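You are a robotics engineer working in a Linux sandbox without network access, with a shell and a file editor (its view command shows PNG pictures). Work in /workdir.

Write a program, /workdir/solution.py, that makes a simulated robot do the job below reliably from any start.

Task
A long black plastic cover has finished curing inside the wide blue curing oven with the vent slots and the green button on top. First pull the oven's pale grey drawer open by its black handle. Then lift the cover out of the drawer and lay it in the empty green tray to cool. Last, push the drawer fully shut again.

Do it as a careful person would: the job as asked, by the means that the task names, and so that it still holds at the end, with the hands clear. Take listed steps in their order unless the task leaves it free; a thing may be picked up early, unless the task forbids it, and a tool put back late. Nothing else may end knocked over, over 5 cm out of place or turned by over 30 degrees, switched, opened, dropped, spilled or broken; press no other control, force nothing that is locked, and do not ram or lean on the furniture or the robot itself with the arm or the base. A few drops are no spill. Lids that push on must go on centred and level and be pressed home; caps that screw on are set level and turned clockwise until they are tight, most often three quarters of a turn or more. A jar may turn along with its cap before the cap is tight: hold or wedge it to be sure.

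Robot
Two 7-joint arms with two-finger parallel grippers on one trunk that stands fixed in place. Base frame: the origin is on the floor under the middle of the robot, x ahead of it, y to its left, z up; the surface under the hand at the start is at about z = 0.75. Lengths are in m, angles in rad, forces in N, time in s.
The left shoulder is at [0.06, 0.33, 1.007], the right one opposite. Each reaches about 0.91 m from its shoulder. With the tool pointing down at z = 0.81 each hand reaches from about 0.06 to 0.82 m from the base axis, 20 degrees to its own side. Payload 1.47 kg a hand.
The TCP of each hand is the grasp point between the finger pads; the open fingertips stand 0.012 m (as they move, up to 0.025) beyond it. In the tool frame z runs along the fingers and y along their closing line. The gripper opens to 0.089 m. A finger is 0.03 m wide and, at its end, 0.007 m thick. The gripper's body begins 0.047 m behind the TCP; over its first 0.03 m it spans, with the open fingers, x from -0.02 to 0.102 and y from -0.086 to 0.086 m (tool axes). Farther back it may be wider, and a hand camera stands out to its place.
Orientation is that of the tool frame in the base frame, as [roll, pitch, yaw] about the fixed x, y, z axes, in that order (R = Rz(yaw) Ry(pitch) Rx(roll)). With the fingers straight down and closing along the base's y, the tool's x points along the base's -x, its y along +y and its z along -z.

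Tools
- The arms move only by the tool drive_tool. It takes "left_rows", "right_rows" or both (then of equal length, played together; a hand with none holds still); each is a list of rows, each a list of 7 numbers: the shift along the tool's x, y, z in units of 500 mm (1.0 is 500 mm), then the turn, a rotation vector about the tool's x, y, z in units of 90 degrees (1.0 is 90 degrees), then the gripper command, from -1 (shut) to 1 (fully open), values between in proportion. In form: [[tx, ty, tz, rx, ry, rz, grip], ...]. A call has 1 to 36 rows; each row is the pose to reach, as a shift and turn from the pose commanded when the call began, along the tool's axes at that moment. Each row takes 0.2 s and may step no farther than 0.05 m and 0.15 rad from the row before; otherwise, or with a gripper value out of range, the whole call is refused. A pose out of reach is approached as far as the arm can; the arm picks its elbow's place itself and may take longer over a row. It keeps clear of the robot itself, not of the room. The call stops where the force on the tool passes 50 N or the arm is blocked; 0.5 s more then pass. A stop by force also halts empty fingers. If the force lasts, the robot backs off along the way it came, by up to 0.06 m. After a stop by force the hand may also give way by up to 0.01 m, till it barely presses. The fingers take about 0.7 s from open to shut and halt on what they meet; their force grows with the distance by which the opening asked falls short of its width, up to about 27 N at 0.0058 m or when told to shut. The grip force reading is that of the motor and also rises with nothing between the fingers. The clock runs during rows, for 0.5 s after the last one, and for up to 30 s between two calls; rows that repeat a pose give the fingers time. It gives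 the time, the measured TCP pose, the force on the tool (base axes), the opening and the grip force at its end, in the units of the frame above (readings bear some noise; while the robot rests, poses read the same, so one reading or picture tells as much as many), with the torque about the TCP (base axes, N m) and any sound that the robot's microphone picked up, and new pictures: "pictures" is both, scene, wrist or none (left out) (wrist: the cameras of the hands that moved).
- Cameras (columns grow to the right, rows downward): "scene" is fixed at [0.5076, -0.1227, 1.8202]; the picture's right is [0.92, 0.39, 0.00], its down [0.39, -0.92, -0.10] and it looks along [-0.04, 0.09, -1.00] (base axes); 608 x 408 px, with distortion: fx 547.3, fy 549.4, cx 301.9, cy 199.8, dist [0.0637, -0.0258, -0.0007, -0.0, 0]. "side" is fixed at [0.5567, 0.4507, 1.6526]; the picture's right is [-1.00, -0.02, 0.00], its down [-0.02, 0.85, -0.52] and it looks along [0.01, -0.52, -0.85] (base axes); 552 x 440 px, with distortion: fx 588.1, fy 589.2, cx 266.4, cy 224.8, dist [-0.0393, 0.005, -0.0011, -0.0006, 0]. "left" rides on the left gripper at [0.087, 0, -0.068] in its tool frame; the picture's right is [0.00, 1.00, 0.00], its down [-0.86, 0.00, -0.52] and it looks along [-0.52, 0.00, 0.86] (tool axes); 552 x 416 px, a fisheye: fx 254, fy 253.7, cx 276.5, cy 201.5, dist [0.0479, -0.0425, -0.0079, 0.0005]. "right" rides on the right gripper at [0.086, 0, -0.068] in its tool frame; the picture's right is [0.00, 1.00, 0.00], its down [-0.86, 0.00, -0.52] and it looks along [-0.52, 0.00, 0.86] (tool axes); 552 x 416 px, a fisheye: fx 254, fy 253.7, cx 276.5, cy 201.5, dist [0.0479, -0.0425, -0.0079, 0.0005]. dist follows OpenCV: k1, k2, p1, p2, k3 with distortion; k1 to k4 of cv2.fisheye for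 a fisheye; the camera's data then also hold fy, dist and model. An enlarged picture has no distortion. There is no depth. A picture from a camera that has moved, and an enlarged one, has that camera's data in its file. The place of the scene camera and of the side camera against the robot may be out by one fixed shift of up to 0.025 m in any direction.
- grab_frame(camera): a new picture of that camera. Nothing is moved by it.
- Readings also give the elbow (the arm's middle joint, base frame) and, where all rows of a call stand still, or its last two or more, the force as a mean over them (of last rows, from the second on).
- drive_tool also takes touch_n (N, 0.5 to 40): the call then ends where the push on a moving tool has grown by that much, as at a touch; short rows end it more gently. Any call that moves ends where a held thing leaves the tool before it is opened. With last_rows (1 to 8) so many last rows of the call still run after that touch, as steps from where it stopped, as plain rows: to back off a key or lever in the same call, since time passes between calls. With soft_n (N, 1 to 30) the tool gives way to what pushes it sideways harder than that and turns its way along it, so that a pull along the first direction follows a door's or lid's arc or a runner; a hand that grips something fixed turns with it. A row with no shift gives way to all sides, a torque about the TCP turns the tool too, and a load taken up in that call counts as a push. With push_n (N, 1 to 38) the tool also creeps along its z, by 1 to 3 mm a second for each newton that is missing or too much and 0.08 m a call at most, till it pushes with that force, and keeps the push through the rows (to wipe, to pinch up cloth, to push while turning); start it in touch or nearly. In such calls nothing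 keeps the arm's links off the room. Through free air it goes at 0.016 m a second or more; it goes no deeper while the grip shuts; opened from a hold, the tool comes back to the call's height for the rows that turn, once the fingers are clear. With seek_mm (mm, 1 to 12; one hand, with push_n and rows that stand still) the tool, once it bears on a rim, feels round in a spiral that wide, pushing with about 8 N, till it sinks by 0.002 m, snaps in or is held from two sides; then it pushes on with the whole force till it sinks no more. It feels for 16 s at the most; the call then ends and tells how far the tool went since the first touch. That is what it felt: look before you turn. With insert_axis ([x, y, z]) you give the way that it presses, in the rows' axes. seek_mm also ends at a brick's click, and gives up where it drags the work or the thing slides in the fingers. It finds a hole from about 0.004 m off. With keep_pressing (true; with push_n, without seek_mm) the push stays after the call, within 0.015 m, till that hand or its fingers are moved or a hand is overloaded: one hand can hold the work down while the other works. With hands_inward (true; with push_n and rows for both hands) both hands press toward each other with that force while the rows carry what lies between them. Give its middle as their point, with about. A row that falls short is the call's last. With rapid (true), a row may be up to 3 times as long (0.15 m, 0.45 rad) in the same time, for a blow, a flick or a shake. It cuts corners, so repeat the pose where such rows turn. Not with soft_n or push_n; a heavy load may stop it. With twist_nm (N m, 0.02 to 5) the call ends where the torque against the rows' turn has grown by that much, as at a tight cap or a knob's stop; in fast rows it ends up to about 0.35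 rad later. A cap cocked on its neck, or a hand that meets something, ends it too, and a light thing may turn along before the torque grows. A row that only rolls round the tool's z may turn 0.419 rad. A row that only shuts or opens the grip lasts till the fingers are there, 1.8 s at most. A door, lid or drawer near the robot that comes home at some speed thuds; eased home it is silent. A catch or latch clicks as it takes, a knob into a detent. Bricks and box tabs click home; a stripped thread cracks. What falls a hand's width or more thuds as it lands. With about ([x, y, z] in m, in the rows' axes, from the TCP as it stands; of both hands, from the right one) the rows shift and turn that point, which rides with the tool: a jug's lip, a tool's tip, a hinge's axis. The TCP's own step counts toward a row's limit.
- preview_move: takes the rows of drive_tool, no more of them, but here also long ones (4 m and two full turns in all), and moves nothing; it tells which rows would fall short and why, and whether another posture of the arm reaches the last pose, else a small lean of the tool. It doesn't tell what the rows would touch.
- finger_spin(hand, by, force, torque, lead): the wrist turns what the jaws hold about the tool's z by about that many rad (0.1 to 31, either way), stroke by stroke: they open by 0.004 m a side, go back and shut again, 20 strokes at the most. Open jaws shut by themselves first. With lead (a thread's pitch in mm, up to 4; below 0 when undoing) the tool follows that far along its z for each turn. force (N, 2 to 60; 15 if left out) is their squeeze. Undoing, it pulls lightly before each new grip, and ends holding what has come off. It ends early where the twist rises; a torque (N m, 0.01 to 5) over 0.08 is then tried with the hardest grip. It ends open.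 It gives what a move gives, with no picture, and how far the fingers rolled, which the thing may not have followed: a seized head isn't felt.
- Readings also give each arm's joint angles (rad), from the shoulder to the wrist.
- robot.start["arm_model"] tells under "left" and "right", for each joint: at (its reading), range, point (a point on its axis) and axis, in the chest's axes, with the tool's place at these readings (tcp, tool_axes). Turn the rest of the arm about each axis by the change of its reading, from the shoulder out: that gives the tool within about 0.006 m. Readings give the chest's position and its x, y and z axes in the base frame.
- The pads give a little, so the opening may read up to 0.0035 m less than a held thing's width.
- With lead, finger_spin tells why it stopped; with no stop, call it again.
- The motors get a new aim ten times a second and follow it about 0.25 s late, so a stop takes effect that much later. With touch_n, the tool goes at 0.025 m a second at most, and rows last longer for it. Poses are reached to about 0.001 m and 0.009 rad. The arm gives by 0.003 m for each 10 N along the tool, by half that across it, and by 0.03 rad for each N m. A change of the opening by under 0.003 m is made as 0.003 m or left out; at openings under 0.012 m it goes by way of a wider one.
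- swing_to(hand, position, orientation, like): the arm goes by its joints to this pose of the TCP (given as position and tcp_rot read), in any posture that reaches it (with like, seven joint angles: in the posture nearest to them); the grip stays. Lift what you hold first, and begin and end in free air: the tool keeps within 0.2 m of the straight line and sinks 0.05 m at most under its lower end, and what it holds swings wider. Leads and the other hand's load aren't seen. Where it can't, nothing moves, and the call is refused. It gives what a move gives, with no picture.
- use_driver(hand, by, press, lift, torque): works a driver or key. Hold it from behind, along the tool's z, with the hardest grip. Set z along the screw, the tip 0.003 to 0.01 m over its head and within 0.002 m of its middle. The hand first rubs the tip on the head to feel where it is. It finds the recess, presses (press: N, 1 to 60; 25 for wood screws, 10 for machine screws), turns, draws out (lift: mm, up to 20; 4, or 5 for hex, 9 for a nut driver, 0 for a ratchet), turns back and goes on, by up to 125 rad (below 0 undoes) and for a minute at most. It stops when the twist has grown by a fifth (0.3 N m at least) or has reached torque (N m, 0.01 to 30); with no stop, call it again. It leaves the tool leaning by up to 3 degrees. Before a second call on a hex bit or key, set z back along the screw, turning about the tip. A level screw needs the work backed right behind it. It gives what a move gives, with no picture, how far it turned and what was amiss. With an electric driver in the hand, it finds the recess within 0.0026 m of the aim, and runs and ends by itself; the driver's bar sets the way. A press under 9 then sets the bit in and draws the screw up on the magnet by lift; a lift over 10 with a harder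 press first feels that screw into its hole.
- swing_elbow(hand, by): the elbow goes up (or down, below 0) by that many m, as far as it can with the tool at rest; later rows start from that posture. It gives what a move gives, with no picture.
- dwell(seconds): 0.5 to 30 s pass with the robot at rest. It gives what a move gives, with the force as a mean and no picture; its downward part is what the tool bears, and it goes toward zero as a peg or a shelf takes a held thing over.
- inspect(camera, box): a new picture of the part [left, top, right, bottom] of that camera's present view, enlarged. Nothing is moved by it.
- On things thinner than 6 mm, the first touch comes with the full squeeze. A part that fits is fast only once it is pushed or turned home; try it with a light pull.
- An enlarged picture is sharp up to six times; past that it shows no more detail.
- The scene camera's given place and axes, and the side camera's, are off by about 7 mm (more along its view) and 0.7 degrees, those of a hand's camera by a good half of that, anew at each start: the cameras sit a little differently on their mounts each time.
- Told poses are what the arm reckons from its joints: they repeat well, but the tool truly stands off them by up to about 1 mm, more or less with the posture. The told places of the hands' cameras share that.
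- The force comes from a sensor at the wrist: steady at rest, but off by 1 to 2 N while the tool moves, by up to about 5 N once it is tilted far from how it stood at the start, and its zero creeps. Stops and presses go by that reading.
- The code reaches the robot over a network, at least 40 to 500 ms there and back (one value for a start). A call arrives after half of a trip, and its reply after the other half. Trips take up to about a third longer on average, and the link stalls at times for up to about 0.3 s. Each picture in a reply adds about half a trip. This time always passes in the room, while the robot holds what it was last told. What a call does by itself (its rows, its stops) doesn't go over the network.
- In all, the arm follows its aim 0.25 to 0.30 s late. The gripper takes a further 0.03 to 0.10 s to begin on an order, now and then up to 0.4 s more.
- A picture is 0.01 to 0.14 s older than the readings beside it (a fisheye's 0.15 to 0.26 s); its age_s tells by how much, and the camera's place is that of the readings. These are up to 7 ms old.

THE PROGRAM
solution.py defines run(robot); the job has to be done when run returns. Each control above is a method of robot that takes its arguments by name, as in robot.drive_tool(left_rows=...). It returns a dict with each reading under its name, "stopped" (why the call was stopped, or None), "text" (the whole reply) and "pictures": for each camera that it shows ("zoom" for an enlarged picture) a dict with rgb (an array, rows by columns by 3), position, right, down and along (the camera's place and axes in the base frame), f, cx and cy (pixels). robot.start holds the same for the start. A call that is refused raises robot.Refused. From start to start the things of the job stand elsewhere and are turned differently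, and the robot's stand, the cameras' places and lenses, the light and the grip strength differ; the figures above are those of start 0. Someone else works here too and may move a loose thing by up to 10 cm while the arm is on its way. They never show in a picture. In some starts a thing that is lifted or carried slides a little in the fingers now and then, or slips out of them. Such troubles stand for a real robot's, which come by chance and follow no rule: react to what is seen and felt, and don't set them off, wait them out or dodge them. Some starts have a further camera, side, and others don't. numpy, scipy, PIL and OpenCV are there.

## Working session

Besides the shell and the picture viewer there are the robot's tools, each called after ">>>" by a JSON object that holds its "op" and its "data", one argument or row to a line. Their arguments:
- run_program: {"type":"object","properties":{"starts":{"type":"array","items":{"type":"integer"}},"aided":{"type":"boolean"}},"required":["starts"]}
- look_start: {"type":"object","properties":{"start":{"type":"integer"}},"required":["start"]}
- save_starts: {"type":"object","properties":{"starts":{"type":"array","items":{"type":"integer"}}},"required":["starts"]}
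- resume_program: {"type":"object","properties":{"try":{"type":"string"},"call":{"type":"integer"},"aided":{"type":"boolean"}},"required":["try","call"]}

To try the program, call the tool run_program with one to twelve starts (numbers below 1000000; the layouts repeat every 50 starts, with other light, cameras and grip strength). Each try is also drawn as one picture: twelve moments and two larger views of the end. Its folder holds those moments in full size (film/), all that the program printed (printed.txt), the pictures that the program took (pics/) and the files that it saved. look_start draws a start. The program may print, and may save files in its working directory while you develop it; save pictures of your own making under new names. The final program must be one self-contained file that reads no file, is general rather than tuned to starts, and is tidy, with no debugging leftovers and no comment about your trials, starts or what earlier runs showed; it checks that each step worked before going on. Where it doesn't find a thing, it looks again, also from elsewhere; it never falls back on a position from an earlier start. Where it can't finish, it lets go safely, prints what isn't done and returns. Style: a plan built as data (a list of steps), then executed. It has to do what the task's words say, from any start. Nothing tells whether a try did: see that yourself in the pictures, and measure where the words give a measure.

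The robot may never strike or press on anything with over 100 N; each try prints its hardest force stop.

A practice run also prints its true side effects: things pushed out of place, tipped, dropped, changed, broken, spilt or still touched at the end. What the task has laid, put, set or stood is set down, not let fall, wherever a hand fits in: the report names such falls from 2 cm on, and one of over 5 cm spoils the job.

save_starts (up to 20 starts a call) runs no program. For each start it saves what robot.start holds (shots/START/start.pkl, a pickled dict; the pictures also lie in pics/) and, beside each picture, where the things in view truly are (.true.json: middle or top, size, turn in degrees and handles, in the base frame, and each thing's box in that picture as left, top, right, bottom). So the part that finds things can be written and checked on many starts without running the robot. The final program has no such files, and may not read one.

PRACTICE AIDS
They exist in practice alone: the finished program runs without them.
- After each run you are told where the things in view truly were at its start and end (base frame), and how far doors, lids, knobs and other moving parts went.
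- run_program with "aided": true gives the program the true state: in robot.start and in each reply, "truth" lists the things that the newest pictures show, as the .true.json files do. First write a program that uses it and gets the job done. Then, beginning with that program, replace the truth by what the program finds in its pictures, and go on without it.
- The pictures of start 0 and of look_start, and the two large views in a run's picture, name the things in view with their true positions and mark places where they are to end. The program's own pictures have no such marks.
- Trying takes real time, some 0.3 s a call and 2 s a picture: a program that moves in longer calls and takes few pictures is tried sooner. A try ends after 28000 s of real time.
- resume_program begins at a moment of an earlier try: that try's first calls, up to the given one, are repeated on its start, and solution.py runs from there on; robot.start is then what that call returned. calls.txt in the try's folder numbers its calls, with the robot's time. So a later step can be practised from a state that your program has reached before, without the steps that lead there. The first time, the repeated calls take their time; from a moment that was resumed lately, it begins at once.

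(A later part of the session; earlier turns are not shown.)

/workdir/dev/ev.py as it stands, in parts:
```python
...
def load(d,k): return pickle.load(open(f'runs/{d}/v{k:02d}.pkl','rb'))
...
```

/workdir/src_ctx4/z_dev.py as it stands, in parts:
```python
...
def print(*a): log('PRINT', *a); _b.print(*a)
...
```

```bash
cd /workdir; cp -r src src_ctx5; cat src/c_plan.py; cat src/z_dev.py; ls runs | tail -5; cat dev/lg.sh dev/ctx.sh
```

```text
# ---------------------------------------------------------------- planning grips and ways

SHOULDER = np.array([0.06, -0.33, 1.007])
ARM_LENGTH = 0.645
DOWN = np.c_[Y, X, -Z]


def stretch(position, axes):
    """How far the right arm's wrist joint is from its shoulder in this tool pose."""
    wrist = position - 0.247 * axes[:, 2] - SHOULDER
    along = wrist @ axes[:, 2]
    return np.hypot(along, np.linalg.norm(wrist - along * axes[:, 2]) - 0.076)


def within_reach(position, axes):
    """The position, drawn level toward the shoulder as far as the arm needs."""
    while stretch(position, axes) > ARM_LENGTH - 0.008:
        position = position + 0.004 * unit((SHOULDER - position) * (1, 1, 0))
    return position


def clearances(points, solids):
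    """Least distance from the points to each solid (frame, low corner, high corner, top); below 0 inside it."""
    distances = []
    for frame, low, high, top in solids:
        local = frame.local(np.atleast_2d(points))
        gap = np.c_[np.maximum(low - local[:, :2], local[:, :2] - high), local[:, 2] - top]
        distances.append((np.linalg.norm(gap.clip(0), axis=1) + gap.max(1).clip(None, 0)).min())
    return np.array(distances)


@functools.lru_cache(None)
def gripper_points(opening):
    return [np.vstack(part) for part in gripper_boxes(opening)]


def gripper_room(position, axes, opening, solids):
    """Clearances of the gripper; the fingers, which only nudge, are allowed nearer than its body."""
    fingers, body = (part @ axes.T + position for part in gripper_points(round(opening, 3)))
    return np.minimum(clearances(fingers, solids) + 0.006, clearances(body, solids))


@dataclass
class Grip:
    """Fingers closing along a thing's x on something `width` wide at `spot`, their tips `depth` over its foot.

    They come down `opening` apart and `bias` off the middle. The hand leans about the closing line
    by `lean` and across it by `cant`; all this is turned about the thing's middle by `heading` (degrees).
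    """
    spot: tuple
    width: float
    opening: float
    depth: float
    lean: float = 0.0
    cant: float = 0.0
    bias: float = 0.0
    heading: float = 0.0

    def at(self, thing):
        """The TCP's position and axes for this grip on the thing."""
        canted = turn(Y, -self.cant)
        axes = canted @ turn(X, self.lean) @ DOWN
        lowest = (-0.015 * np.clip(self.lean / 15, -1, 1), 0, tip_reach(self.width))
        position = np.array([self.spot[0] + self.bias, self.spot[1], 0.015]) - axes @ lowest
        tips = np.array([(x, y * (w / 2 + 0.007), tip_reach(w))
                         for x in (-0.015, 0.015) for y in (-1, 1) for w in (self.opening, self.width)])
        position += canted[:, 2] * (self.depth - (tips @ axes.T + position)[:, 2].min()) / canted[2, 2]
        frame = thing.axes @ turn(Z, self.heading)
        return thing.point() + frame @ position, frame @ axes

    def settled(self):
        """The same hold once the thing has lined up with the pads and lies flat."""
        return replace(self, cant=0.0, bias=0.0, opening=self.width)

    def pose_under(self, hand):
        """The pose of the thing that the hand holds in this grip."""
        yaw = np.arctan2(hand.axes[1, 1], hand.axes[0, 1]) - np.radians(self.heading)
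        offset = self.settled().at(Thing(None, np.array([0, 0, yaw])))[0]
        return np.r_[(hand.position - offset)[:2], yaw]

    @property
    def place(self):
        """What the grips on the same wall of a thing have in common."""
        return self.spot[0], self.heading

    @property
    def release(self):
        """The opening that frees the thing."""
        return max(self.width + 0.008, 0.02)


def pinches(kind):
    """Ways to take an open shell by one of its long walls or by its right end wall, each with a cost."""
    for side, lean, cant, shift in itertools.product((-1, 1), range(-20, 56, 5), np.arange(-15, 23, 2.5), (-0.03, 0, 0.02)):
        pries = cant * side > 0
        yield ((cant / 10) ** 2 * (2.5 if pries else 1) + (lean / 35) ** 2 + (shift / 0.04) ** 2,
               Grip((side * (kind.width / 2 - 0.001), shift), 0.003, 0.019, 0.005, lean, cant))
    for lean, cant in itertools.product(np.arange(0, 51, 2.5), (0, -5, -10)):
        yield (3 + (cant / 7) ** 2 + (lean / 35) ** 2,
               Grip((kind.length / 2 - 0.001, -0.008 * min(lean / 15, 1)), 0.003, 0.016, 0.005, lean, cant, heading=-90))


def straddles(kind):
    """Ways to take a thing across its width, each with a cost above that of a good pinch."""
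    gaps = (0.003, 0.006, 0.009)
    shifts = (0, -0.015, -0.03) if kind.length > 0.1 else (0,)
    depth = max(0.002, kind.height - 0.032)
    for lean, near, far, shift in itertools.product(range(0, 51, 5), gaps, gaps, shifts):
        yield (10 + (lean / 30) ** 2 + (0.003 / near) ** 2 + (0.003 / far) ** 2 + (shift / 0.02) ** 2,
               Grip((0, shift), kind.width, kind.width + near + far, depth, lean, bias=(far - near) / 2))


def best_grip(options, thing, goal, solids):
    """The cheapest grip that is in reach and clear of the solids, both at the thing and at its goal."""
    ranked = []
    for cost, grip in options:
        position, axes = grip.at(thing)
        reach = max(stretch(position, axes), stretch(position + 0.04 * Z, axes) - 0.003)
        if reach < ARM_LENGTH - 0.002:
            reach = max(reach, stretch(*grip.settled().at(goal)))
            ranked.append((cost + (max(0, reach - 0.625) / 0.015) ** 2, grip))
    best, least = None, np.inf
    for cost, grip in sorted(ranked, key=lambda entry: entry[0]):
        if cost > least:
            break
        room = np.minimum(*(gripper_room(*grip.at(thing), opening, solids) for opening in (grip.opening, grip.width)))
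        if room.min() > 0.005:
            room = np.r_[room, gripper_room(*grip.settled().at(goal), grip.release, solids) + 0.004]
            cost += (((0.016 - room).clip(0) / 0.006) ** 2).sum()
            if cost < least:
                best, least = grip, cost
    return best


def way_out(cover, grip, oven, walls):
    """Hand poses that take the held cover to where the walls leave it room, and then up over them."""
    position, axes = grip.settled().at(cover)
    shell = box_edges((-0.035, -0.09, 0), (0.035, 0.09, cover.kind.height), 0.02)
    held = (placed(shell + cover.foot * Z, cover.pose) - position) @ axes
    position = grip.at(cover)[0] + 0.02 * Z
    askew = np.degrees(oven.pose[2] - cover.pose[2])
    options = []
    for shift, straighten, cant in itertools.product(np.arange(-0.09, 0.041, 0.005), (0, 0.5, 1), {grip.cant, 0.0}):
        axes = turn(Z, straighten * askew) @ replace(grip, cant=cant).at(cover)[1]
        low = position + shift * oven.axes[:, 0]
        room = min(*clearances(held @ axes.T + low, walls), *gripper_room(low, axes, grip.width, walls))
        over = [max(0, stretch(low + rise * Z, axes) - ARM_LENGTH + 0.004) for rise in (0, 0.09)]
        cost = 20 * max(0, 0.008 - room) - min(room, 0.025) + 10 * over[0] + 0.5 * over[1]
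        options.append((cost + 0.03 * abs(shift) + 2e-5 * straighten * abs(askew), low, axes))
    _, low, axes = min(options, key=lambda option: option[0])
    for tilt in range(0, 26, 5):
        tilted = turn(oven.axes[:, 1], -tilt) @ axes
        high = np.r_[low[:2], BENCH + PLATE_TOP + 0.035 - (held @ tilted.T)[:, 2].min()]
        if stretch(high, tilted) < ARM_LENGTH - 0.004:
            break
    return (low, axes), (high, tilted)


# ---------------------------------------------------------------- making room for the drawer

WANTED_TRAVEL = 0.155
UNDER_HANDLE = 0.04
SPAN = 0.07


def free_travel(oven, thing):
    """How far the drawer can come out before its front or its handle meets the thing."""
    rim = oven.local(thing.rim())
    fronts = [(PLATE_HALF, PLATE_FRONT)] + [(HANDLE_HALF, -HANDLE_BAR / 2)] * (thing.kind.height > UNDER_HANDLE)
    return min(front - rim[abs(rim[:, 1]) < half + 0.003, 0].max(initial=-1) for half, front in fronts) - 0.004


def squared(thing, yaw):
    """The thing turned, by the least angle, till it looks as it would at `yaw`."""
    period = np.radians(thing.kind.period)
    return replace(thing, pose=np.r_[thing.pose[:2], yaw + period * np.round((thing.pose[2] - yaw) / period)])


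def best_route(bench, thing, heights, ends, extra=0.0):
    """Cost, three points and lift of the straight or right-angled route that is lowest, barest and shortest."""
    start = np.broadcast_to(thing.pose[:2], ends.shape)
    bends = [(start + ends) / 2, np.c_[ends[:, 0], start[:, 1]], np.c_[start[:, 0], ends[:, 1]]]
    routes = np.array([np.stack([start, bend, ends], 1) for bend in bends])
    legs = np.diff(routes, axis=2)
    points = routes[:, :, :2] + np.linspace(0, 1, 30).reshape(-1, 1, 1, 1, 1) * legs
    away = np.minimum(*(np.linalg.norm(points - end[:, None], axis=-1) for end in (start, ends))) > 0.007
    cells = bench.index(points)
    crossed = away * bench.under(heights, thing.kind.footprint + 0.001, thing.axes)[cells[..., 0], cells[..., 1]]
    lifts = crossed.max((0, 3)) + 0.012
    costs = (np.linalg.norm(legs, axis=3) * (2 + 10 * (crossed > 0).mean(0))).sum(2) + 10 * lifts + extra
    best = np.unravel_index(costs.argmin(), costs.shape)
    return costs[best], routes[best], lifts[best]


def parking(bench, thing, others, zones):
    """The cheapest bare place in reach outside the zones: its cost, its pose and the ground covered on the way.

    A zone is given by its corners and the height up to which a thing may stay in it.
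    """
    heights, banned = bench.heights(others), np.zeros(bench.clutter.shape, np.float32)
    for corners, height in zones:
        if thing.kind.height > height:
            bench.paint(banned, corners, 1)
    footprint = thing.kind.footprint
    fits = bench.under(heights, footprint + 0.002, thing.axes) == 0
    spare = cv2.distanceTransform(fits.astype(np.uint8), cv2.DIST_L2, 3) * bench.CELL
    fits &= bench.under(banned, footprint[:1] + 0.004, thing.axes) == 0
    fits &= np.linalg.norm(bench.cells - SHOULDER[:2], axis=2) < max(0.69, np.linalg.norm(thing.pose[:2] - SHOULDER[:2]))
    if not fits.any():
        return np.inf, thing.pose, []
    nearest = np.linalg.norm(bench.cells[fits] - thing.pose[:2], axis=1).argsort()
    chosen = np.r_[nearest[:600], nearest[600:5000:7]]
    cost, route, _ = best_route(bench, thing, heights, bench.cells[fits][chosen], 40 * (0.008 - spare[fits][chosen]).clip(0))
    poses = np.c_[route, np.full(3, thing.pose[2])]
    return cost, poses[2], [(np.vstack(rectangle(half + 0.002, poses[leg:leg + 2])), 0) for half in footprint for leg in (0, 1)]


def after(things, moves):
    return [replace(thing, pose=moves.get(index, thing.pose)) for index, thing in enumerate(things)]


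def clear_away(bench, things, index, zones, yaw, neighbours=()):
    """Cost and moves {index: pose}, in order, that take one thing out of the zones; neighbours may give way first."""
    options = []
    for ousted in (group for count in range(len(neighbours) + 1) for group in itertools.combinations(neighbours, count)):
        others = [thing for i, thing in enumerate(things) if i != index and i not in ousted]
        cost, pose, ground = parking(bench, squared(things[index], yaw), others, zones)
        moves = {}
        for i in ousted:
            more, move = clear_away(bench, after(things, moves), i, zones + ground, yaw)
            cost, moves = cost + more, {**moves, **move}
        options.append((cost + 0.25, {**moves, index: pose}))
    return min(options, key=lambda option: option[0])


def make_room(bench, things, oven):
    """The moves (thing, pose) that best trade the drawer's travel against handling other things."""
    least, best = np.inf, {}
    for travel, cost in ((0.165, 0.0), (WANTED_TRAVEL, 0.3), (0.145, 2.0), (0.135, 4.0)):
        zones = [(rectangle((travel - PLATE_FRONT, PLATE_HALF), oven.pose), 0),
                 (rectangle((travel + 0.09, HANDLE_HALF), oven.pose), UNDER_HANDLE)]
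        moves = {}
        for index in sorted(range(len(things)), key=lambda i: -things[i].pose[1]):
            loose = [i for i, thing in enumerate(things) if thing.kind.width < SPAN and i not in moves]
            if cost < least and index in loose and free_travel(oven, things[index]) < travel:
                gaps = clearances(things[index].corners(), [things[i].solid() for i in loose])
                neighbours = [i for i, gap in zip(loose, gaps) if gap < 0.05 and i != index]
                more, extra = clear_away(bench, after(things, moves), index, zones, oven.pose[2], neighbours)
                cost, moves = cost + more, {**moves, **extra}
        if cost < least:
            least, best = cost, moves
    return [(things[index], pose) for index, pose in best.items()]


# ======================= development logging
import pickle as _pickle, builtins as _b, sys as _sys, time as _time
_LOG = open('log.txt', 'w')
def log(*a): _b.print(*a, file=_LOG, flush=True)
def print(*a): log('PRINT', *a); _b.print(*a)
np.set_printoptions(precision=4, suppress=True, linewidth=200)
_NAMES = {'oven':'curing box drawer','drawer':'curing box drawer','cover':'black yoke cover','tray':'green pass tray','pad':'alcohol pad','lamp head':'lamp head','sponge':'sponge','brush':'board brush','circuit board':'driver board'}
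_TRUTH = []
def _callers():
    f = _sys._getframe(2); names = []
    while f and f.f_code.co_name != 'perform':
        if f.f_code.co_name not in ('drive', 'call', '<listcomp>', '<lambda>', 'wrapped'): names.append(f.f_code.co_name)
        f = f.f_back
    return '/'.join(names[::-1])
class _Robot:
    def __init__(s, r): s.r = r; s.start = r.start; s.Refused = r.Refused; s.n = 0; s.k = 0; s.last = r.start; _TRUTH.append(r.start.get('truth', []))
    def __getattr__(s, name):
        def call(**kw):
            L = getattr(s.r, name)(**kw); s.n += 1
            if L.get('pictures'):
                _pickle.dump({**s.last, **L}, open(f'v{s.k:02d}.pkl', 'wb')); log(f'VIEW {s.k} call {s.n}', _callers(), kw.get('camera')); s.k += 1
                _TRUTH.append(L.get('truth', []))
            if name == 'drive_tool':
                s.last = L; h = 'left' if 'left_rows' in kw else 'right'
                extra = [l for l in L['text'].split('\n') if not l.startswith(('left_', 'right_', 'chest', 'time_s', 'right joints', 'left joints', 'stopped'))]
                log(f'  {s.n}', L['time_s'], _callers(), L[h + '_position'], 'F', L[h + '_ft_force'], 'w', L[h + '_width'], (L['stopped'] or '')[:75], extra or '')
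            return L
        return call
def _err(th):
    for T in _TRUTH[::-1]:
        c = [t for t in T if t['name'] == _NAMES[th.kind.name] and 'centre' in t]
        if not c: continue
        if th.kind in (OVEN, DRAWER): return np.round(np.r_[(th.pose[:2] - (np.array(c[0]['handles'][0][:2]) + [c[0]['now'] * (th.kind is OVEN), 0])) * 1e3, np.degrees(th.pose[2])], 1)
        t = min(c, key=lambda t: np.hypot(*(th.pose[:2] - t['centre'][:2]))); per = 90 if th.kind is LAMP else 180
        if th.kind is LAMP and np.hypot(*(th.pose[:2] - t['centre'][:2])) > .03 and T is not _TRUTH[0]: continue
        return np.round(np.r_[(th.pose[:2] - t['centre'][:2]) * 1e3, (np.degrees(th.pose[2]) - (t.get('yaw', 90) - (0 if th.kind in (TRAY, BOARD) else 90)) + per / 2) % per - per / 2], 1)
_search, _refine, _best_grip, _best_route, _run = search, refine, best_grip, best_route, run
def search(views, kind, *a, **k):
    t0 = _time.time(); r = shown = _search(views, kind, *a, **k)
    if not r: shown = [replace(t, kind=kind) for t in _search(views, replace(kind, score=-1), *a, **k)][:1]
    sc = lambda t: round(float(sum(match(views, kind, t.pose[None], t.foot, x)[0] for x in (.0015, .004)) / 2), 2)
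    log('SEARCH', _callers(), kind.name, len(views), '' if r else 'NONE', [(sc(t), None if _err(t) is None else int(np.hypot(*_err(t)[:2]))) for t in shown], f'{_time.time() - t0:.1f}s')
    return r
def refine(views, things, blocks, *a):
    _refine(views, things, blocks, *a)
    log('FIT', [(t.kind.name, t.pose.round(4).tolist(), None if _err(t) is None else _err(t).tolist()) for t in things if any(t.pose is b for b in blocks)], [(b * 1e3).round(1).tolist() for b in blocks if len(b) == 6])
def best_grip(options, thing, goal, solids):
    t0 = _time.time(); g = _best_grip(options, thing, goal, solids)
    log('GRIP', g, g and (round(float(stretch(*g.at(thing))), 3), round(float(gripper_room(*g.at(thing), g.opening, solids).min()), 4)), f'{_time.time() - t0:.1f}s'); return g
def best_route(bench, thing, heights, ends, *a):
    r = _best_route(bench, thing, heights, ends, *a)
    if len(ends) == 1:
        log('ROUTE', thing.kind.name, r[1].round(3).tolist(), round(float(r[2]), 3)); cv2.imwrite('map.png', (255 - heights * 2000).astype(np.uint8)[::-1, ::-1])
    return r
def run(robot): _run(_Robot(robot))
023_start67
023_start68
023_start71
023_start74
023_start75
#!/bin/bash
# compact log: searches, fits, prints, stops
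for d in "$@"; do echo "== $d"; grep -E '^(SEARCH|FIT|GRIP|ROUTE|PRINT)|stopped|\[.[a-z]' runs/$d/log.txt | sed -E "s/np.float64//g; s/'//g; s/\[-?[0-9.]+, -?[0-9.]+, -?[0-9.]+\], \[/[/g; s/stopped in row ([0-9]+) \(right hand\): the force on the tool changed by as much as/TOUCH/; s/, /,/g" | cut -c1-${W:-220}; done
#!/bin/bash
# context round the PRINT lines of a run: dir before after max
grep -B${2:-7} -A${3:-10} -m${4:-2} "^PRINT" runs/$1/log.txt | sed -E "s/np.float64//g; s/'//g; s/, /,/g; s/stopped in row ([0-9]+) \(right hand\)://; s/the force on the tool changed by as much as/TOUCH/; s/look_from\/travel\///; s/right hand out of reach,approached as far as the arm can//" | cut -c1-${W:-230}
```

```bash
cd /workdir; cat src/b_see.py
```

```text
# ---------------------------------------------------------------- what the things look like

@dataclass
class Edge:
    """Points of an edge, the way it runs, the way `cue` rises across it, and whence it is seen."""
    cue: str
    points: np.ndarray
    along: np.ndarray
    rising: np.ndarray
    facing: np.ndarray


def straight(cue, start, end, count, rising, facing=Z):
    points = np.linspace(start, end, count)
    return Edge(cue, points, *(np.tile(v, (count, 1)) for v in (unit(points[-1] - points[0]), rising, facing)))


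def outline(cue, sign, length, width, corner, top, foot=None, taper=0.0):
    """The sides of a rounded rectangle that is long in y; `sign` is 1 where the cue is higher outside.

    With `foot` it is the silhouette: the top of the far sides and the foot, set in by `taper`, of the near ones.
    """
    edges = []
    for out, run, depth, span in ((X, Y, width, length), (Y, X, length, width)):
        reach = span / 2 - corner
        for n in (out, -out):
            for z, inset, facing in ([(top, 0, Z)] if foot is None else [(top, 0, -n), (foot, taper, n)]):
                middle = n * (depth / 2 - inset) + z * Z
                edges.append(straight(cue, middle - reach * run, middle + reach * run,
                                      int(reach / 0.008) + 3, sign * n, facing))
    return edges


def disc(cue, radius, z):
    """The four quarters of a circle inside which the cue is higher."""
    edges = []
    for angles in np.linspace(0, 2 * np.pi, 16, endpoint=False).reshape(4, 4):
        out = np.c_[np.cos(angles), np.sin(angles), 0 * angles]
        edges.append(Edge(cue, radius * out + z * Z, np.cross(Z, out), -out, np.tile(Z, (4, 1))))
    return edges


@dataclass
class Kind:
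    """A kind of thing: its edges in its own frame (z from its foot) and its size."""
    name: str
    edges: list
    width: float = 0.0
    length: float = 0.0
    height: float = 0.0
    score: float = 0.5

    @property
    def period(self):
        """The least turn, in degrees, after which it looks the same."""
        return 90 if self.width == self.length else 180

    @property
    def footprint(self):
        """Half sizes of the ground that it takes up, alone and with the fingers at its sides."""
        return np.array([(self.width / 2, self.length / 2), (self.width / 2 + 0.0135, 0.016)])


@dataclass(eq=False)
class Thing:
    kind: Kind
    pose: np.ndarray
    foot: float = BENCH

    def point(self, x=0.0, y=0.0, z=0.0):
        return placed(np.array([[x, y, z + self.foot]]), self.pose)[0]

    @property
    def axes(self):
        return turn(Z, np.degrees(self.pose[2]))

    def local(self, points):
        return (points - self.point()) @ self.axes

    def corners(self, margin=0.0):
        return rectangle(self.kind.footprint[0] + margin, self.pose) + self.foot * Z

    def rim(self):
        corners = self.corners()
        return np.concatenate([np.linspace(a, b, 30) for a, b in zip(corners, np.roll(corners, 1, 0))])

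    def solid(self):
        x, y = self.kind.width / 2, self.kind.length / 2
        return self, (-x, -y), (x, y), self.kind.height


# The oven's frame lies on the bench under the middle of the shut handle, x into the oven.
HANDLE_Z, HANDLE_HALF, HANDLE_BAR, TRAVEL = 0.052, 0.066, 0.0116, 0.17
PLATE_FRONT, PLATE_BACK, PLATE_HALF, PLATE_FOOT, PLATE_TOP = 0.035, 0.045, 0.178, 0.008, 0.086
OVEN_FRONT, OVEN_BACK, OVEN_HALF, OVEN_TOP = 0.047, 0.27, 0.184, 0.125
PAN_BACK, PAN_HALF, PAN_FLOOR, PAN_LIP = 0.227, 0.167, 0.019, 0.030
TRAY_FLOOR = 0.004

HOUSING_EDGES = (
    [straight("tone", (OVEN_FRONT, -0.08, z), (OVEN_FRONT, 0.08, z), 10, s * Z, -X) for z, s in ((0.095, 1), (0.114, -1))]
    + [straight("tone", (OVEN_FRONT, s * 0.094, 0.1), (OVEN_FRONT, s * 0.094, 0.109), 4, -s * Y, -X) for s in (-1, 1)]
    + [straight("blue", (0.07, s * OVEN_HALF, OVEN_TOP), (0.2, s * OVEN_HALF, OVEN_TOP), 8, -s * Y, -s * Y) for s in (-1, 1)])
PLATE_EDGES = (
    [straight("tone", (PLATE_FRONT, -0.16, PLATE_FOOT), (PLATE_FRONT, 0.16, PLATE_FOOT), 16, Z, -X),
     straight("tone", (PLATE_BACK, -0.16, PLATE_TOP), (PLATE_BACK, 0.16, PLATE_TOP), 16, -X)]
    + [straight("tone", (PLATE_FRONT, s * PLATE_HALF, 0.018), (PLATE_FRONT, s * PLATE_HALF, 0.076), 7, -s * Y, -X) for s in (-1, 1)])

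OVEN = Kind("oven", HOUSING_EDGES + PLATE_EDGES, score=0.4)
DRAWER = Kind("drawer", PLATE_EDGES)
COVER = Kind("cover", outline("tone", 1, 0.198, 0.067, 0.02, 0.021, 0), 0.07, 0.2, 0.022, 0.65)
TRAY = Kind("tray", outline("green", -1, 0.312, 0.152, 0.015, 0.03, 0), 0.15, 0.31, 0.03, 0.35)
PAD = Kind("pad", outline("tone", -1, 0.121, 0.06, 0.008, 0.012), 0.06, 0.12, 0.014, 0.6)
LAMP = Kind("lamp head", disc("tone", 0.02, 0.051) + outline("tone", 1, 0.057, 0.057, 0.01, 0.044, 0, 0.0015),
            0.056, 0.056, 0.056, 0.4)
SPONGE = Kind("sponge", outline("green", -1, 0.089, 0.059, 0.01, 0.031, 0.024), 0.06, 0.09, 0.031)
BOARD = Kind("circuit board", outline("green", -1, 0.269, 0.096, 0.03, 0.005), 0.096, 0.27, 0.025, 0.35)
BRUSH = Kind("brush", [edge for cue in ("warm", "tone") for edge in outline(cue, -1, 0.096, 0.0365, 0.012, 0.032, 0.019)],
             0.036, 0.096, 0.034)


# ---------------------------------------------------------------- seeing

class View:
    """One picture of a hand's camera. `mount` is that camera's shared error of place and axes."""

    def __init__(self, reply, side, mount):
        picture = reply["pictures"][side]
        self.mount = mount
        self.told = (np.array(picture["position"], float), np.c_[picture["right"], picture["down"], picture["along"]])
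        self.focal = np.array([picture["f"], picture["fy"]])
        self.centre = np.array([picture["cx"], picture["cy"]])
        self.lens = np.array(picture["dist"][:4])
        rgb = cv2.GaussianBlur(picture["rgb"].astype(np.float32), (0, 0), 0.8)
        grey = rgb.mean(2)
        plain = rgb[(np.ptp(rgb, axis=2) < 0.25 * grey) & (grey > 20) & (grey < 230)]
        red, green, blue = np.moveaxis(np.log(rgb * (plain.mean() / plain.mean(0)) + 12), 2, 0)
        self.cues = {"tone": np.log(grey + 12), "green": 2 * (green - np.maximum(red, blue)),
                     "blue": 1.5 * (blue - red), "warm": 1.5 * (red - blue)}
        self.tool = np.array(reply[side + "_position"]), Rotation.from_euler("xyz", reply[side + "_tcp_rot"]).as_matrix()
        self.free = np.ones(grey.shape, np.uint8)
        fingers, body = gripper_boxes(max(reply[side + "_width"], 0))
        for box in fingers + body[:8]:
            self.hide(box @ self.tool[1].T + self.tool[0])

    def hide(self, points):
        """Disregard the part of the picture that a solid with these corners fills."""
        pixels, ahead = self.project(points)
        if ahead.sum() > 2:
            hull = cv2.convexHull(pixels[ahead].astype(np.int32))
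            cv2.fillConvexPoly(self.free, hull, 0)
            cv2.polylines(self.free, [hull], True, 0, 24)

    @property
    def eye(self):
        return self.told[0] + self.told[1] @ self.mount[:3]

    def project(self, points):
        """Pixels of points of the base frame, and whether they lie within the lens's field."""
        local = (points - self.eye) @ (self.told[1] @ Rotation.from_rotvec(self.mount[3:]).as_matrix())
        radius = np.hypot(local[..., 0], local[..., 1]) + 1e-9
        angle = np.arctan2(radius, local[..., 2])
        bent = np.minimum(angle, 1.3)
        bent = bent * np.polyval([*self.lens[::-1], 1], bent * bent)
        return local[..., :2] * (bent / radius)[..., None] * self.focal + self.centre, angle < 1.3

    def shows(self, pixels):
        column, row = np.moveaxis(np.rint(pixels).astype(int), -1, 0)
        rows, columns = self.free.shape
        inside = (column > 2) & (column < columns - 3) & (row > 2) & (row < rows - 3)
        inside &= np.hypot(column - self.centre[0], row - self.centre[1]) < 1.04 * self.focal[0]
        return inside & (self.free[row.clip(0, rows - 1), column.clip(0, columns - 1)] > 0)

    def sample(self, cue, pixels):
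        return map_coordinates(self.cues[cue], [pixels[..., 1], pixels[..., 0]], order=1, mode="nearest")

    def faces(self, points, facing):
        return ((self.eye - points) * facing).sum(-1) > 0


def match(views, kind, poses, foot, spread):
    """How well the kind's edges show at each pose, from -1 to 1; an edge no view shows counts as 0."""
    turns = poses * (0, 0, 1)
    total, weight = np.zeros(len(poses)), np.zeros(len(poses))
    for edge in kind.edges:
        points = placed(edge.points + foot * Z, poses)
        rising, facing = placed(edge.rising, turns), placed(edge.facing, turns)
        rise, seen, due = 0.0, 0.0, 0.0
        for view in views:
            high, low = (view.project(points + s * spread * rising)[0] for s in (1, -1))
            faces = view.faces(points, facing)
            good = faces & view.shows(high) & view.shows(low)
            rise += (np.tanh((view.sample(edge.cue, high) - view.sample(edge.cue, low)) / 0.35) * good).sum(1)
            seen += good.sum(1)
            due += faces.mean(1) / len(views)
        total += due * rise / np.maximum(seen, 0.6 * len(edge.points))
        weight += due
    return total / weight


def search(views, kind, middle, reach, yaws, foot=BENCH, step=0.008, count=1, trust=0.0):
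    """Up to `count` things of this kind within `reach` (x, y) of `middle` (x, y, yaw), best first.

    `trust` is the score that a pose gains by agreeing with `middle`.
    """
    def rate(poses, *spreads):
        agreement = np.exp(-(((poses - middle) / (0.008, 0.008, 0.15)) ** 2).sum(1))
        return np.mean([match(views, kind, poses, foot, spread) for spread in spreads], 0) + trust * agreement

    ticks = [step * np.arange(-round(r / step), round(r / step) + 1) for r in reach]
    centres = placed(np.array(list(itertools.product(*ticks, [0]))), middle)
    poses = np.array([centres + (0, 0, middle[2] + yaw) for yaw in np.radians(yaws)])
    scores = np.array([rate(layer, 0.8 * step) for layer in poses])
    leaders = scores.max(0).argsort()[-16 * count:]
    seeds = poses[scores.argmax(0)[leaders], leaders]
    nudges = np.array(list(itertools.product((-1, 0, 1), repeat=3))) * (step / 2, step / 2, 0.07)
    for size in (1, 0.7, 0.5, 0.3, 0.15):
        near = seeds[:, None] + size * nudges
        scores = rate(near.reshape(-1, 3), 0.0015, 0.004).reshape(len(seeds), -1)
        seeds = near[np.arange(len(seeds)), scores.argmax(1)]
    things = []
    for score, pose in sorted(zip(scores.max(1), seeds), key=lambda entry: -entry[0]):
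        if score > kind.score and all(np.hypot(*(pose - thing.pose)[:2]) > 0.8 * kind.width for thing in things):
            things.append(Thing(kind, pose, foot))
    return things[:count]


def edge_pixels(view, thing, span):
    """Where the thing's edges really lie in a view: model points, pixels, normals and pixels per metre."""
    parts = []
    steps = np.linspace(-1, 1, 41)
    for edge in thing.kind.edges:
        own = edge.points + thing.foot * Z
        points = placed(own, thing.pose)
        along, rising, facing = (v @ thing.axes.T for v in (edge.along, edge.rising, edge.facing))
        pixels = view.project(points)[0]
        normal = unit(view.project(points + 1e-3 * along)[0] - pixels)[:, ::-1] * (1, -1)
        normal *= np.sign(((view.project(points + 1e-3 * rising)[0] - pixels) * normal).sum(1))[:, None]
        scale = view.focal[0] / np.linalg.norm(points - view.eye, axis=1)
        line = pixels[:, None] + (np.maximum(2, span * scale)[:, None] * steps)[..., None] * normal[:, None]
        high, low = (view.sample(edge.cue, line + s * normal[:, None]) for s in (0.7, -0.7))
        slope = np.exp(high / 2) - np.exp(low / 2) if edge.cue == "tone" else high - low
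        peak = (slope * np.exp(-0.5 * steps ** 2)).argmax(1)
        at = np.arange(len(peak)), peak
        good = (peak > 0) & (peak < len(steps) - 1) & ((high - low)[at] > 0.06)
        good &= view.shows(line[at]) & view.faces(points, facing)
        parts.append([own[good], line[at][good], normal[good], scale[good]])
    return [np.concatenate(column) for column in zip(*parts)]


def refine(views, things, blocks, spans=(0.003, 0.002, 0.002)):
    """Adjust `blocks` (things' poses, cameras' mounts) in place till the things' edges fit the views."""
    stiffness = np.concatenate([(20, 20, 2) if len(b) == 3 else (150, 150, 150, 100, 100, 100) for b in blocks])
    prior = np.concatenate([b if len(b) == 3 else np.zeros(6) for b in blocks])
    for span in spans:
        seen = [(view, thing, *edge_pixels(view, thing, span)) for view in views for thing in things]

        def misses():
            return np.concatenate([((view.project(placed(own, thing.pose))[0] - pixels) * normal).sum(1) / scale * 1e3
                                   for view, thing, own, pixels, normal, scale in seen])

        miss, slopes = misses(), []
        for block in blocks:
            for i in range(len(block)):
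                block[i] += 1e-5
                slopes.append((misses() - miss) / 1e-5)
                block[i] -= 1e-5
        slopes, change = np.array(slopes).T, np.zeros(len(prior))
        offset = np.concatenate(blocks) - prior
        for softness in (400 * span, 300 * span, 300 * span):
            weighted = slopes.T / (1 + ((miss + slopes @ change) / softness) ** 2)
            change = -np.linalg.solve(weighted @ slopes + np.diag(stiffness ** 2), weighted @ miss + stiffness ** 2 * offset)
        for block, part in zip(blocks, np.split(change, np.cumsum([len(b) for b in blocks])[:-1])):
            block += part


class BenchMap:
    """A grid that tells where the bench is bare and how high things stand; unknown ones count as tall as wide."""
    CELL, TALL = 0.002, 0.12

    def __init__(self, views, things, oven):
        self.origin = oven.point()[:2] - (0.62, 0.5)
        cells = self.cells = np.moveaxis(np.indices((340, 450)), 0, -1) * self.CELL + self.origin
        points = np.dstack([cells, np.full(cells.shape[:2], BENCH)])
        busy, weight = 1.6e-3, 1e-3
        for view in views:
            pixels = view.project(points)[0]
            off = np.linalg.norm(cells - view.eye[:2], axis=2)
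            seen = view.shows(pixels) & (off < 0.3)
            tone, green, warm = (cv2.medianBlur(view.sample(cue, pixels), 5) for cue in ("tone", "green", "warm"))
            tone = cv2.morphologyEx(tone, cv2.MORPH_OPEN, np.ones((3, 3)))
            rough = cv2.morphologyEx(tone, cv2.MORPH_GRADIENT, np.ones((5, 5)))
            unlike = np.max([rough / 0.42, green / 0.25, abs(warm) / 0.35, (np.median(tone[seen]) - tone) / 0.75], 0)
            trust = seen * np.exp(-(off / 0.13) ** 2)
            busy, weight = busy + unlike.clip(0, 1.6) * trust, weight + trust
        _, labels, stats, _ = cv2.connectedComponentsWithStats((busy > weight).astype(np.uint8))
        bare = ((labels == 0) | (stats[labels, cv2.CC_STAT_AREA] < 20)).astype(np.uint8)
        for thing in things:
            self.paint(bare, thing.corners(0.014), 1)
        bare = cv2.morphologyEx(bare, cv2.MORPH_OPEN, cv2.getStructuringElement(cv2.MORPH_ELLIPSE, (17, 17)))
        _, labels, stats, _ = cv2.connectedComponentsWithStats(bare)
        unknown = (labels != 1 + stats[1:, cv2.CC_STAT_AREA].argmax()).astype(np.uint8)
        for front, half in ((PLATE_FRONT - 0.025, OVEN_HALF), (-HANDLE_BAR / 2, HANDLE_HALF)):
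            self.paint(unknown, np.array([oven.point(x, y) for x in (front, OVEN_BACK) for y in (-half, half)]), 1)
        _, labels, stats, _ = cv2.connectedComponentsWithStats(unknown)
        self.clutter = unknown * np.minimum(np.sqrt(stats[labels, cv2.CC_STAT_AREA]) * self.CELL, self.TALL)

    def index(self, points):
        return np.rint((points[..., :2] - self.origin) / self.CELL).astype(int).clip(0, (339, 449))

    def paint(self, grid, corners, value):
        cv2.fillConvexPoly(grid, cv2.convexHull(self.index(corners)[:, ::-1].astype(np.int32)), value)

    def heights(self, things):
        grid = np.zeros(self.clutter.shape, np.float32)
        for thing in sorted(things, key=lambda thing: thing.kind.height):
            self.paint(grid, thing.corners(), thing.kind.height)
        return np.maximum(grid, self.clutter.astype(np.float32))

    def under(self, grid, halves, axes):
        """For each cell, the grid's highest value under rectangles of these half sizes centred on it."""
        size = int(np.hypot(*halves.max(0)) / self.CELL) + 1
        offsets = np.moveaxis(np.indices((2 * size + 1,) * 2) - size, 0, -1) * self.CELL
        kernel = (abs(offsets @ axes[:2, :2])[:, :, None] <= halves).all(-1).any(-1)
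        return cv2.dilate(grid, kernel.astype(np.uint8), borderValue=self.TALL)
```

```bash
cd /workdir; ls runs/023_start75 | head -50 | tr '\n' ' '; W=200 dev/ctx.sh 023_start75 8 8 1; head -c 1500 runs/023_start75/calls.txt
```

```text
calls.txt film film.png log.txt map.png pics printed.txt solution.py v00.pkl v01.pkl v02.pkl v03.pkl v04.pkl v05.pkl v06.pkl v07.pkl v08.pkl v09.pkl v10.pkl v11.pkl v12.pkl v13.pkl v14.pkl v15.pkl v16.pkl v17.pkl v18.pkl v19.pkl v20.pkl v21.pkl v22.pkl v23.pkl v24.pkl v25.pkl v26.pkl v27.pkl v28.pkl v29.pkl v30.pkl v31.pkl v32.pkl v33.pkl v34.pkl v35.pkl v36.pkl v37.pkl v38.pkl v39.pkl v40.pkl SEARCH survey brush 4  [(0.82,1)] 3.3s
SEARCH survey lamp head 4  [(0.61,1),(0.54,0)] 2.2s
FIT [(oven,[0.8044,-0.0706,-0.0022],[1.4,-0.6,-0.1]),(tray,[0.4361,0.0999,-0.0036],[1.1,-0.1,-0.2]),(circuit board,[0.4678,-0.1897,-1.5368],[0.8,0.3,-0.1]),(pad,[0.6912,0.0492,-0.0021],[0.2,-0.8,-0.1]
  14 31.7 survey [0.4357,0.3997,1.0798] F [-1.7,2.5,0.2] w 0.0887  
VIEW 6 call 15 survey/view left
FIT [] [[5.9,7.8,-14.8,6.1,8.6,1.7]]
GRIP Grip(spot=(0,0),width=0.036,opening=0.051,depth=0.0020000000000000018,lean=0,cant=0.0,bias=-0.0014999999999999996,heading=0.0) (0.621,0.0088) 0.4s
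  16 36.5 relocate/take/move [0.6237,0.0318,0.9617] F [0.0,0.4,0.0] w 0.0887  [: row 3 (row 3: joint 1 at its end (1 is at the shoulder); short by 0.017 m and 0.052 rad)]
PRINT set the brush aside: the hand did not get where it was sent
  17 38.6 let_go [0.6237,0.0318,0.9617] F [0.1,0.0,0.5] w 0.0887  
  18 39.4 let_go [0.6237,0.0318,0.9617] F [0.4,0.1,0.4] w 0.0887  
  19 41.2 relocate/find_again/look_down/move [0.6551,-0.0712,0.9798] F [-0.1,0.0,0.5] w 0.0887  
VIEW 7 call 20 relocate/find_again/look_down/look_from/view right
  21 43.4 relocate/find_again/look_down/move [0.5352,0.0499,0.9807] F [0.1,0.1,0.7] w 0.0887  
VIEW 8 call 22 relocate/find_again/look_down/look_from/view right
  23 45.0 relocate/find_again/look_down/move [0.6247,0.0293,0.9791] F [-0.1,0.1,0.9] w 0.0887  
VIEW 9 call 24 relocate/find_again/look_down/look_from/view right
1 3.8 s drive_tool
2 6.2 s drive_tool
3 6.2 s grab_frame
4 8.8 s drive_tool
5 8.8 s grab_frame
6 13.1 s drive_tool
7 13.2 s grab_frame
8 15.4 s drive_tool
9 15.5 s grab_frame
10 18.0 s drive_tool
11 18.0 s grab_frame
12 20.3 s drive_tool
13 20.3 s grab_frame
14 31.7 s drive_tool
15 31.8 s grab_frame
16 36.5 s drive_tool
17 38.6 s drive_tool
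18 39.4 s drive_tool
19 41.2 s drive_tool
20 41.3 s grab_frame
21 43.4 s drive_tool
22 43.4 s grab_frame
23 45.0 s drive_tool
24 45.1 s grab_frame
25 49.1 s drive_tool
26 50.5 s drive_tool
27 51.3 s drive_tool
28 53.1 s drive_tool
29 53.1 s grab_frame
30 55.2 s drive_tool
31 55.2 s grab_frame
32 56.9 s drive_tool
33 57.0 s grab_frame
34 60.8 s drive_tool
35 62.2 s drive_tool
36 63.0 s drive_tool
37 64.9 s drive_tool
38 65.0 s grab_frame
39 67.0 s drive_tool
40 67.1 s grab_frame
41 68.8 s drive_tool
42 68.8 s grab_frame
43 72.8 s drive_tool
44 74.2 s drive_tool
45 75.0 s drive_tool
46 76.8 s drive_tool
47 76.9 s grab_frame
48 78.9 s drive_tool
49 79.0 s grab_frame
50 80.6 s drive_tool
51 80.7 s grab_frame
52 84.3 s drive_tool
53 85.7 s drive_tool
54 86.4 s drive_tool
55 88.2 s drive_tool
56 88.3 s grab_frame
57 90.3 s drive_tool
58 90.4 s grab_frame
59 92.0 s drive_tool
60 92.1 s grab_frame
61 95.7 s drive_tool
62 97.0 s drive_tool
63 97.8 s drive_tool
64 99.6 s drive_tool
65 99.7 s grab_frame
66 101.8 s drive_tool
67 101.8 s grab_frame
68 103.5 s drive_tool
69 103.5 s grab_frame
70 107.3 s drive_tool
71 108.7 s drive_tool
72 109.5 s drive_
```

```bash
cd /workdir; cat > dev/q.py <<'E'
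import pickle,sys,glob,numpy as np
np.set_printoptions(precision=2,suppress=True,linewidth=200)
for d in sys.argv[2:]:
    print('==',d)
    fs=sorted(glob.glob(f'runs/{d}/v*.pkl'))
    for f in fs[:int(sys.argv[1])]:
        L=pickle.load(open(f,'rb'))
        if 'right' in L['pictures']: print(f[-7:-4],np.array(L['right_position']),np.array(L['right_joint angles']),np.array(L['right_elbow']))
E
python3 dev/q.py 8 023_start75 023_start74; python3 - <<'E'
import pickle,glob,numpy as np
np.set_printoptions(precision=2,suppress=True,linewidth=200)
for f in sorted(glob.glob('/workdir/shots/*/start.pkl'),key=lambda f:int(f.split('/')[-2]))[:30]:
    L=pickle.load(open(f,'rb'))
    print(f.split('/')[-2],np.array(L['right_position']),np.array(L['right_joint angles']),np.array(L['left_position']), np.array(L['left_joint angles']))
L=pickle.load(open('/workdir/shots/0/start.pkl','rb'))
print(L['arm_model']['right'])
E
```

```text
== 023_start75
v00 [ 0.58 -0.07  1.02] [ 2.36 -0.43 -1.64  1.92 -0.92  0.95 -2.04] [ 0.19 -0.38  1.27]
v01 [ 0.71 -0.07  0.92] [ 2.82 -0.79 -2.14  1.64 -1.43  0.81 -1.84] [ 0.29 -0.36  1.19]
v02 [ 0.66 -0.26  0.98] [ 2.34 -0.79 -1.95  1.42 -0.41  1.29 -1.24] [ 0.25 -0.46  1.2 ]
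v03 [ 0.46 -0.2   0.98] [ 1.45 -0.59 -1.14  2.27 -0.25  1.02 -1.1 ] [ 0.09 -0.48  1.26]
v04 [0.49 0.04 0.98] [ 2.65 -0.39 -1.9   1.9  -0.13  0.88 -0.8 ] [ 0.2  -0.35  1.27]
v05 [ 0.66 -0.04  0.98] [ 2.87 -0.77 -2.17  1.29 -0.33  1.18 -0.98] [ 0.29 -0.35  1.2 ]
v07 [ 0.66 -0.07  0.98] [ 2.67 -1.25 -1.46  1.28 -1.07  1.5  -0.7 ] [ 0.33 -0.41  1.1 ]
== 023_start74
v00 [ 0.58 -0.07  1.02] [-0.79  0.54  1.57  1.91 -1.03  1.03 -1.99] [ 0.2  -0.4   1.26]
v01 [ 0.71 -0.02  0.92] [-0.24  0.86  1.04  1.55 -1.47  0.89 -1.85] [ 0.3  -0.34  1.18]
v02 [ 0.66 -0.23  0.98] [-0.78  0.85  1.28  1.43 -0.49  1.29 -1.16] [ 0.26 -0.46  1.19]
v03 [ 0.46 -0.17  0.98] [-1.51  0.7   1.94  2.25 -0.39  1.05 -0.94] [ 0.12 -0.5   1.24]
v04 [0.48 0.07 0.98] [-0.42  0.53  1.29  1.83 -0.32  0.91 -0.65] [ 0.23 -0.35  1.25]
v05 [ 0.65 -0.01  0.98] [-0.21  0.83  1.02  1.22 -0.42  1.22 -0.92] [ 0.3  -0.34  1.18]
v07 [0.57 0.13 0.89] [ 0.37  1.03  0.8   0.92 -0.68  1.41 -0.58] [ 0.3  -0.2   1.13]
0 [ 0.53 -0.3   1.03] [-1.44  0.54  1.78  1.88 -0.53  1.41 -2.67] [0.38 0.08 1.06] [ 0.73 -0.24 -0.06  2.04 -0.02  1.35 -2.47]
1 [ 0.42 -0.2   1.07] [ 1.42 -0.56 -0.82  2.08 -0.4   1.47 -2.42] [0.44 0.15 1.01] [ 0.7  -0.19 -0.23  2.12 -0.04  1.2  -2.65]
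2 [ 0.43 -0.16  1.05] [ 1.49 -0.42 -0.89  2.05 -0.33  1.38 -2.43] [0.44 0.14 1.06] [ 0.81 -0.2  -0.31  1.98 -0.06  1.35 -2.63]
3 [ 0.43 -0.16  1.06] [ 1.49 -0.41 -0.88  2.02 -0.32  1.4  -2.44] [0.41 0.21 1.06] [ 0.65 -0.39 -0.27  2.14 -0.1   1.37 -2.72]
4 [ 0.57 -0.28  0.96] [-1.06  0.59  1.42  1.84 -0.62  1.27 -2.6 ] [0.44 0.14 1.02] [ 0.7  -0.18 -0.22  2.09 -0.04  1.23 -2.65]
5 [ 0.59 -0.23  0.96] [-0.89  0.74  1.45  1.71 -0.75  1.39 -2.46] [0.42 0.19 1.03] [ 0.68 -0.31 -0.26  2.16 -0.08  1.28 -2.69]
6 [ 0.42 -0.2   1.02] [ 1.4  -0.55 -0.85  2.19 -0.41  1.35 -2.42] [0.45 0.11 1.05] [ 0.48 -0.1   0.03  1.91  0.    1.33 -2.62]
7 [ 0.45 -0.11  1.02] [ 0.51 -0.09  0.01  1.99  0.    1.25 -2.62] [0.4  0.24 1.07] [ 1.52 -0.82 -0.83  2.14 -0.57  1.62 -2.3 ]
8 [ 0.41 -0.21  1.07] [ 1.39 -0.59 -0.8   2.1  -0.41  1.49 -2.42] [0.58 0.31 1.02] [ 2.03 -0.88 -1.44  1.66 -0.86  1.61 -2.52]
9 [ 0.59 -0.3   0.97] [-1.04  0.66  1.43  1.74 -0.67  1.35 -2.62] [0.42 0.19 1.06] [ 0.67 -0.34 -0.26  2.1  -0.09  1.37 -2.7 ]
10 [ 0.43 -0.18  1.05] [ 1.47 -0.46 -0.87  2.06 -0.35  1.4  -2.42] [0.41 0.21 1.06] [ 0.66 -0.38 -0.27  2.13 -0.1   1.38 -2.72]
11 [ 0.49 -0.24  0.99] [ 1.36 -0.24 -1.08  2.09 -0.23  1.18 -2.75] [0.44 0.13 1.03] [ 0.85 -0.17 -0.35  2.04 -0.06  1.26 -2.62]
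12 [ 0.56 -0.31  0.98] [ 1.94 -0.71 -1.55  1.83 -0.72  1.38 -2.59] [0.44 0.13 1.01] [ 0.78 -0.15 -0.28  2.08 -0.04  1.2  -2.62]
13 [ 0.41 -0.21  1.03] [ 1.38 -0.6  -0.83  2.21 -0.44  1.38 -2.41] [0.43 0.17 1.02] [ 0.69 -0.26 -0.25  2.14 -0.07  1.25 -2.68]
14 [ 0.41 -0.21  1.06] [ 1.39 -0.58 -0.8   2.11 -0.41  1.47 -2.42] [0.55 0.18 0.97] [ 2.21 -0.62 -1.64  1.85 -0.64  1.3  -2.39]
15 [ 0.49 -0.29  1.03] [ 1.19 -0.34 -0.96  2.03 -0.29  1.32 -2.81] [0.5  0.1  0.99] [ 0.26  0.07  0.22  1.88 -0.02  1.19 -2.65]
16 [ 0.38 -0.27  1.06] [ 1.27 -0.79 -0.72  2.22 -0.49  1.58 -2.43] [0.52 0.16 0.97] [ 0.18  0.07  0.18  1.95 -0.02  1.11 -2.77]
17 [ 0.44 -0.15  1.06] [ 1.46 -0.32 -0.86  1.99 -0.25  1.38 -2.48] [0.49 0.22 0.99] [ 1.69 -0.43 -1.26  2.06 -0.43  1.25 -2.53]
18 [ 0.6  -0.19  0.98] [-0.43  0.41  0.84  1.62 -0.32  1.25 -2.67] [0.41 0.21 1.07] [ 0.92 -0.43 -0.48  2.12 -0.2   1.41 -2.63]
19 [ 0.39 -0.25  1.07] [ 1.31 -0.71 -0.74  2.17 -0.46  1.54 -2.42] [0.43 0.18 1.06] [ 0.68 -0.29 -0.25  2.07 -0.07  1.36 -2.68]
20 [ 0.53 -0.23  0.98] [-1.18  0.44  1.57  1.94 -0.47  1.24 -2.59] [0.57 0.31 0.97] [ 1.93 -0.71 -1.56  1.84 -0.73  1.38 -2.6 ]
21 [ 0.47 -0.17  0.97] [ 0.71 -0.1  -0.33  2.15 -0.04  1.09 -2.74] [0.42 0.2  1.03] [ 0.67 -0.34 -0.27  2.19 -0.09  1.28 -2.7 ]
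22 [ 0.38 -0.27  1.06] [ 1.27 -0.79 -0.72  2.22 -0.49  1.57 -2.43] [0.43 0.17 1.04] [ 0.69 -0.27 -0.25  2.1  -0.07  1.31 -2.68]
23 [ 0.46 -0.32  1.02] [ 1.19 -0.5  -0.97  2.12 -0.41  1.34 -2.76] [0.44 0.14 1.01] [ 0.7  -0.16 -0.22  2.1  -0.04  1.2  -2.64]
24 [ 0.56 -0.2   0.97] [-0.95  0.71  1.54  1.8  -0.72  1.38 -2.39] [0.48 0.3  0.99] [ 1.35 -0.43 -1.11  2.13 -0.4   1.24 -2.73]
25 [ 0.41 -0.22  1.04] [ 1.36 -0.63 -0.8   2.18 -0.44  1.44 -2.41] [0.43 0.17 1.01] [ 0.68 -0.27 -0.25  2.17 -0.07  1.23 -2.68]
26 [ 0.41 -0.21  1.07] [ 1.38 -0.6  -0.79  2.11 -0.42  1.49 -2.42] [0.57 0.17 0.97] [ 0.03  0.23  0.31  1.76 -0.08  1.16 -2.78]
27 [ 0.43 -0.17  1.01] [ 1.44 -0.44 -0.89  2.17 -0.35  1.28 -2.44] [0.41 0.22 1.05] [ 0.65 -0.41 -0.28  2.2  -0.11  1.34 -2.72]
28 [ 0.49 -0.22  0.96] [ 1.52 -0.23 -1.2   2.14 -0.24  1.1  -2.7 ] [0.4  0.23 1.04] [ 0.64 -0.45 -0.3   2.26 -0.13  1.32 -2.74]
29 [ 0.46 -0.23  0.98] [ 1.35 -0.4  -1.    2.21 -0.36  1.18 -2.61] [0.44 0.15 1.04] [ 0.7  -0.22 -0.24  2.05 -0.05  1.31 -2.66]
{'at': [-1.43449, 0.53686, 1.78216, 1.87605, -0.5318, 1.41441, -2.66721], 'range': [[-3.05433, 3.05433], [-2.02458, 2.05949], [-3.05433, 3.05433], [-0.05236, 3.15905], [-3.05433, 3.05433], [-1.65806, 3.10669], [-3.05433, 3.05433]], 'point': [[0.06, -0.33, 0.0], [0.06, -0.33, 0.0], [0.0804, -0.4785, 0.2518], [0.1299, -0.4621, 0.2574], [0.4583, -0.3384, 0.27], [0.4583, -0.3384, 0.27], [0.5261, -0.3039, 0.173]], 'axis': [[0.0, 0.0, 1.0], [0.9907, 0.1359, 0.0], [0.0695, -0.5068, 0.8593], [-0.322, 0.8039, 0.5001], [0.8797, 0.4493, -0.1559], [-0.455, 0.8905, -0.0008], [0.0003, -0.0008, -1.0]], 'slides': [False, False, False, False, False, False, False], 'tcp': [0.5261, -0.3041, 0.0232], 'tool_axes': [[-1.0, 0.002, -0.0003], [0.002, 1.0, -0.0008], [0.0003, -0.0008, -1.0]]}
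```

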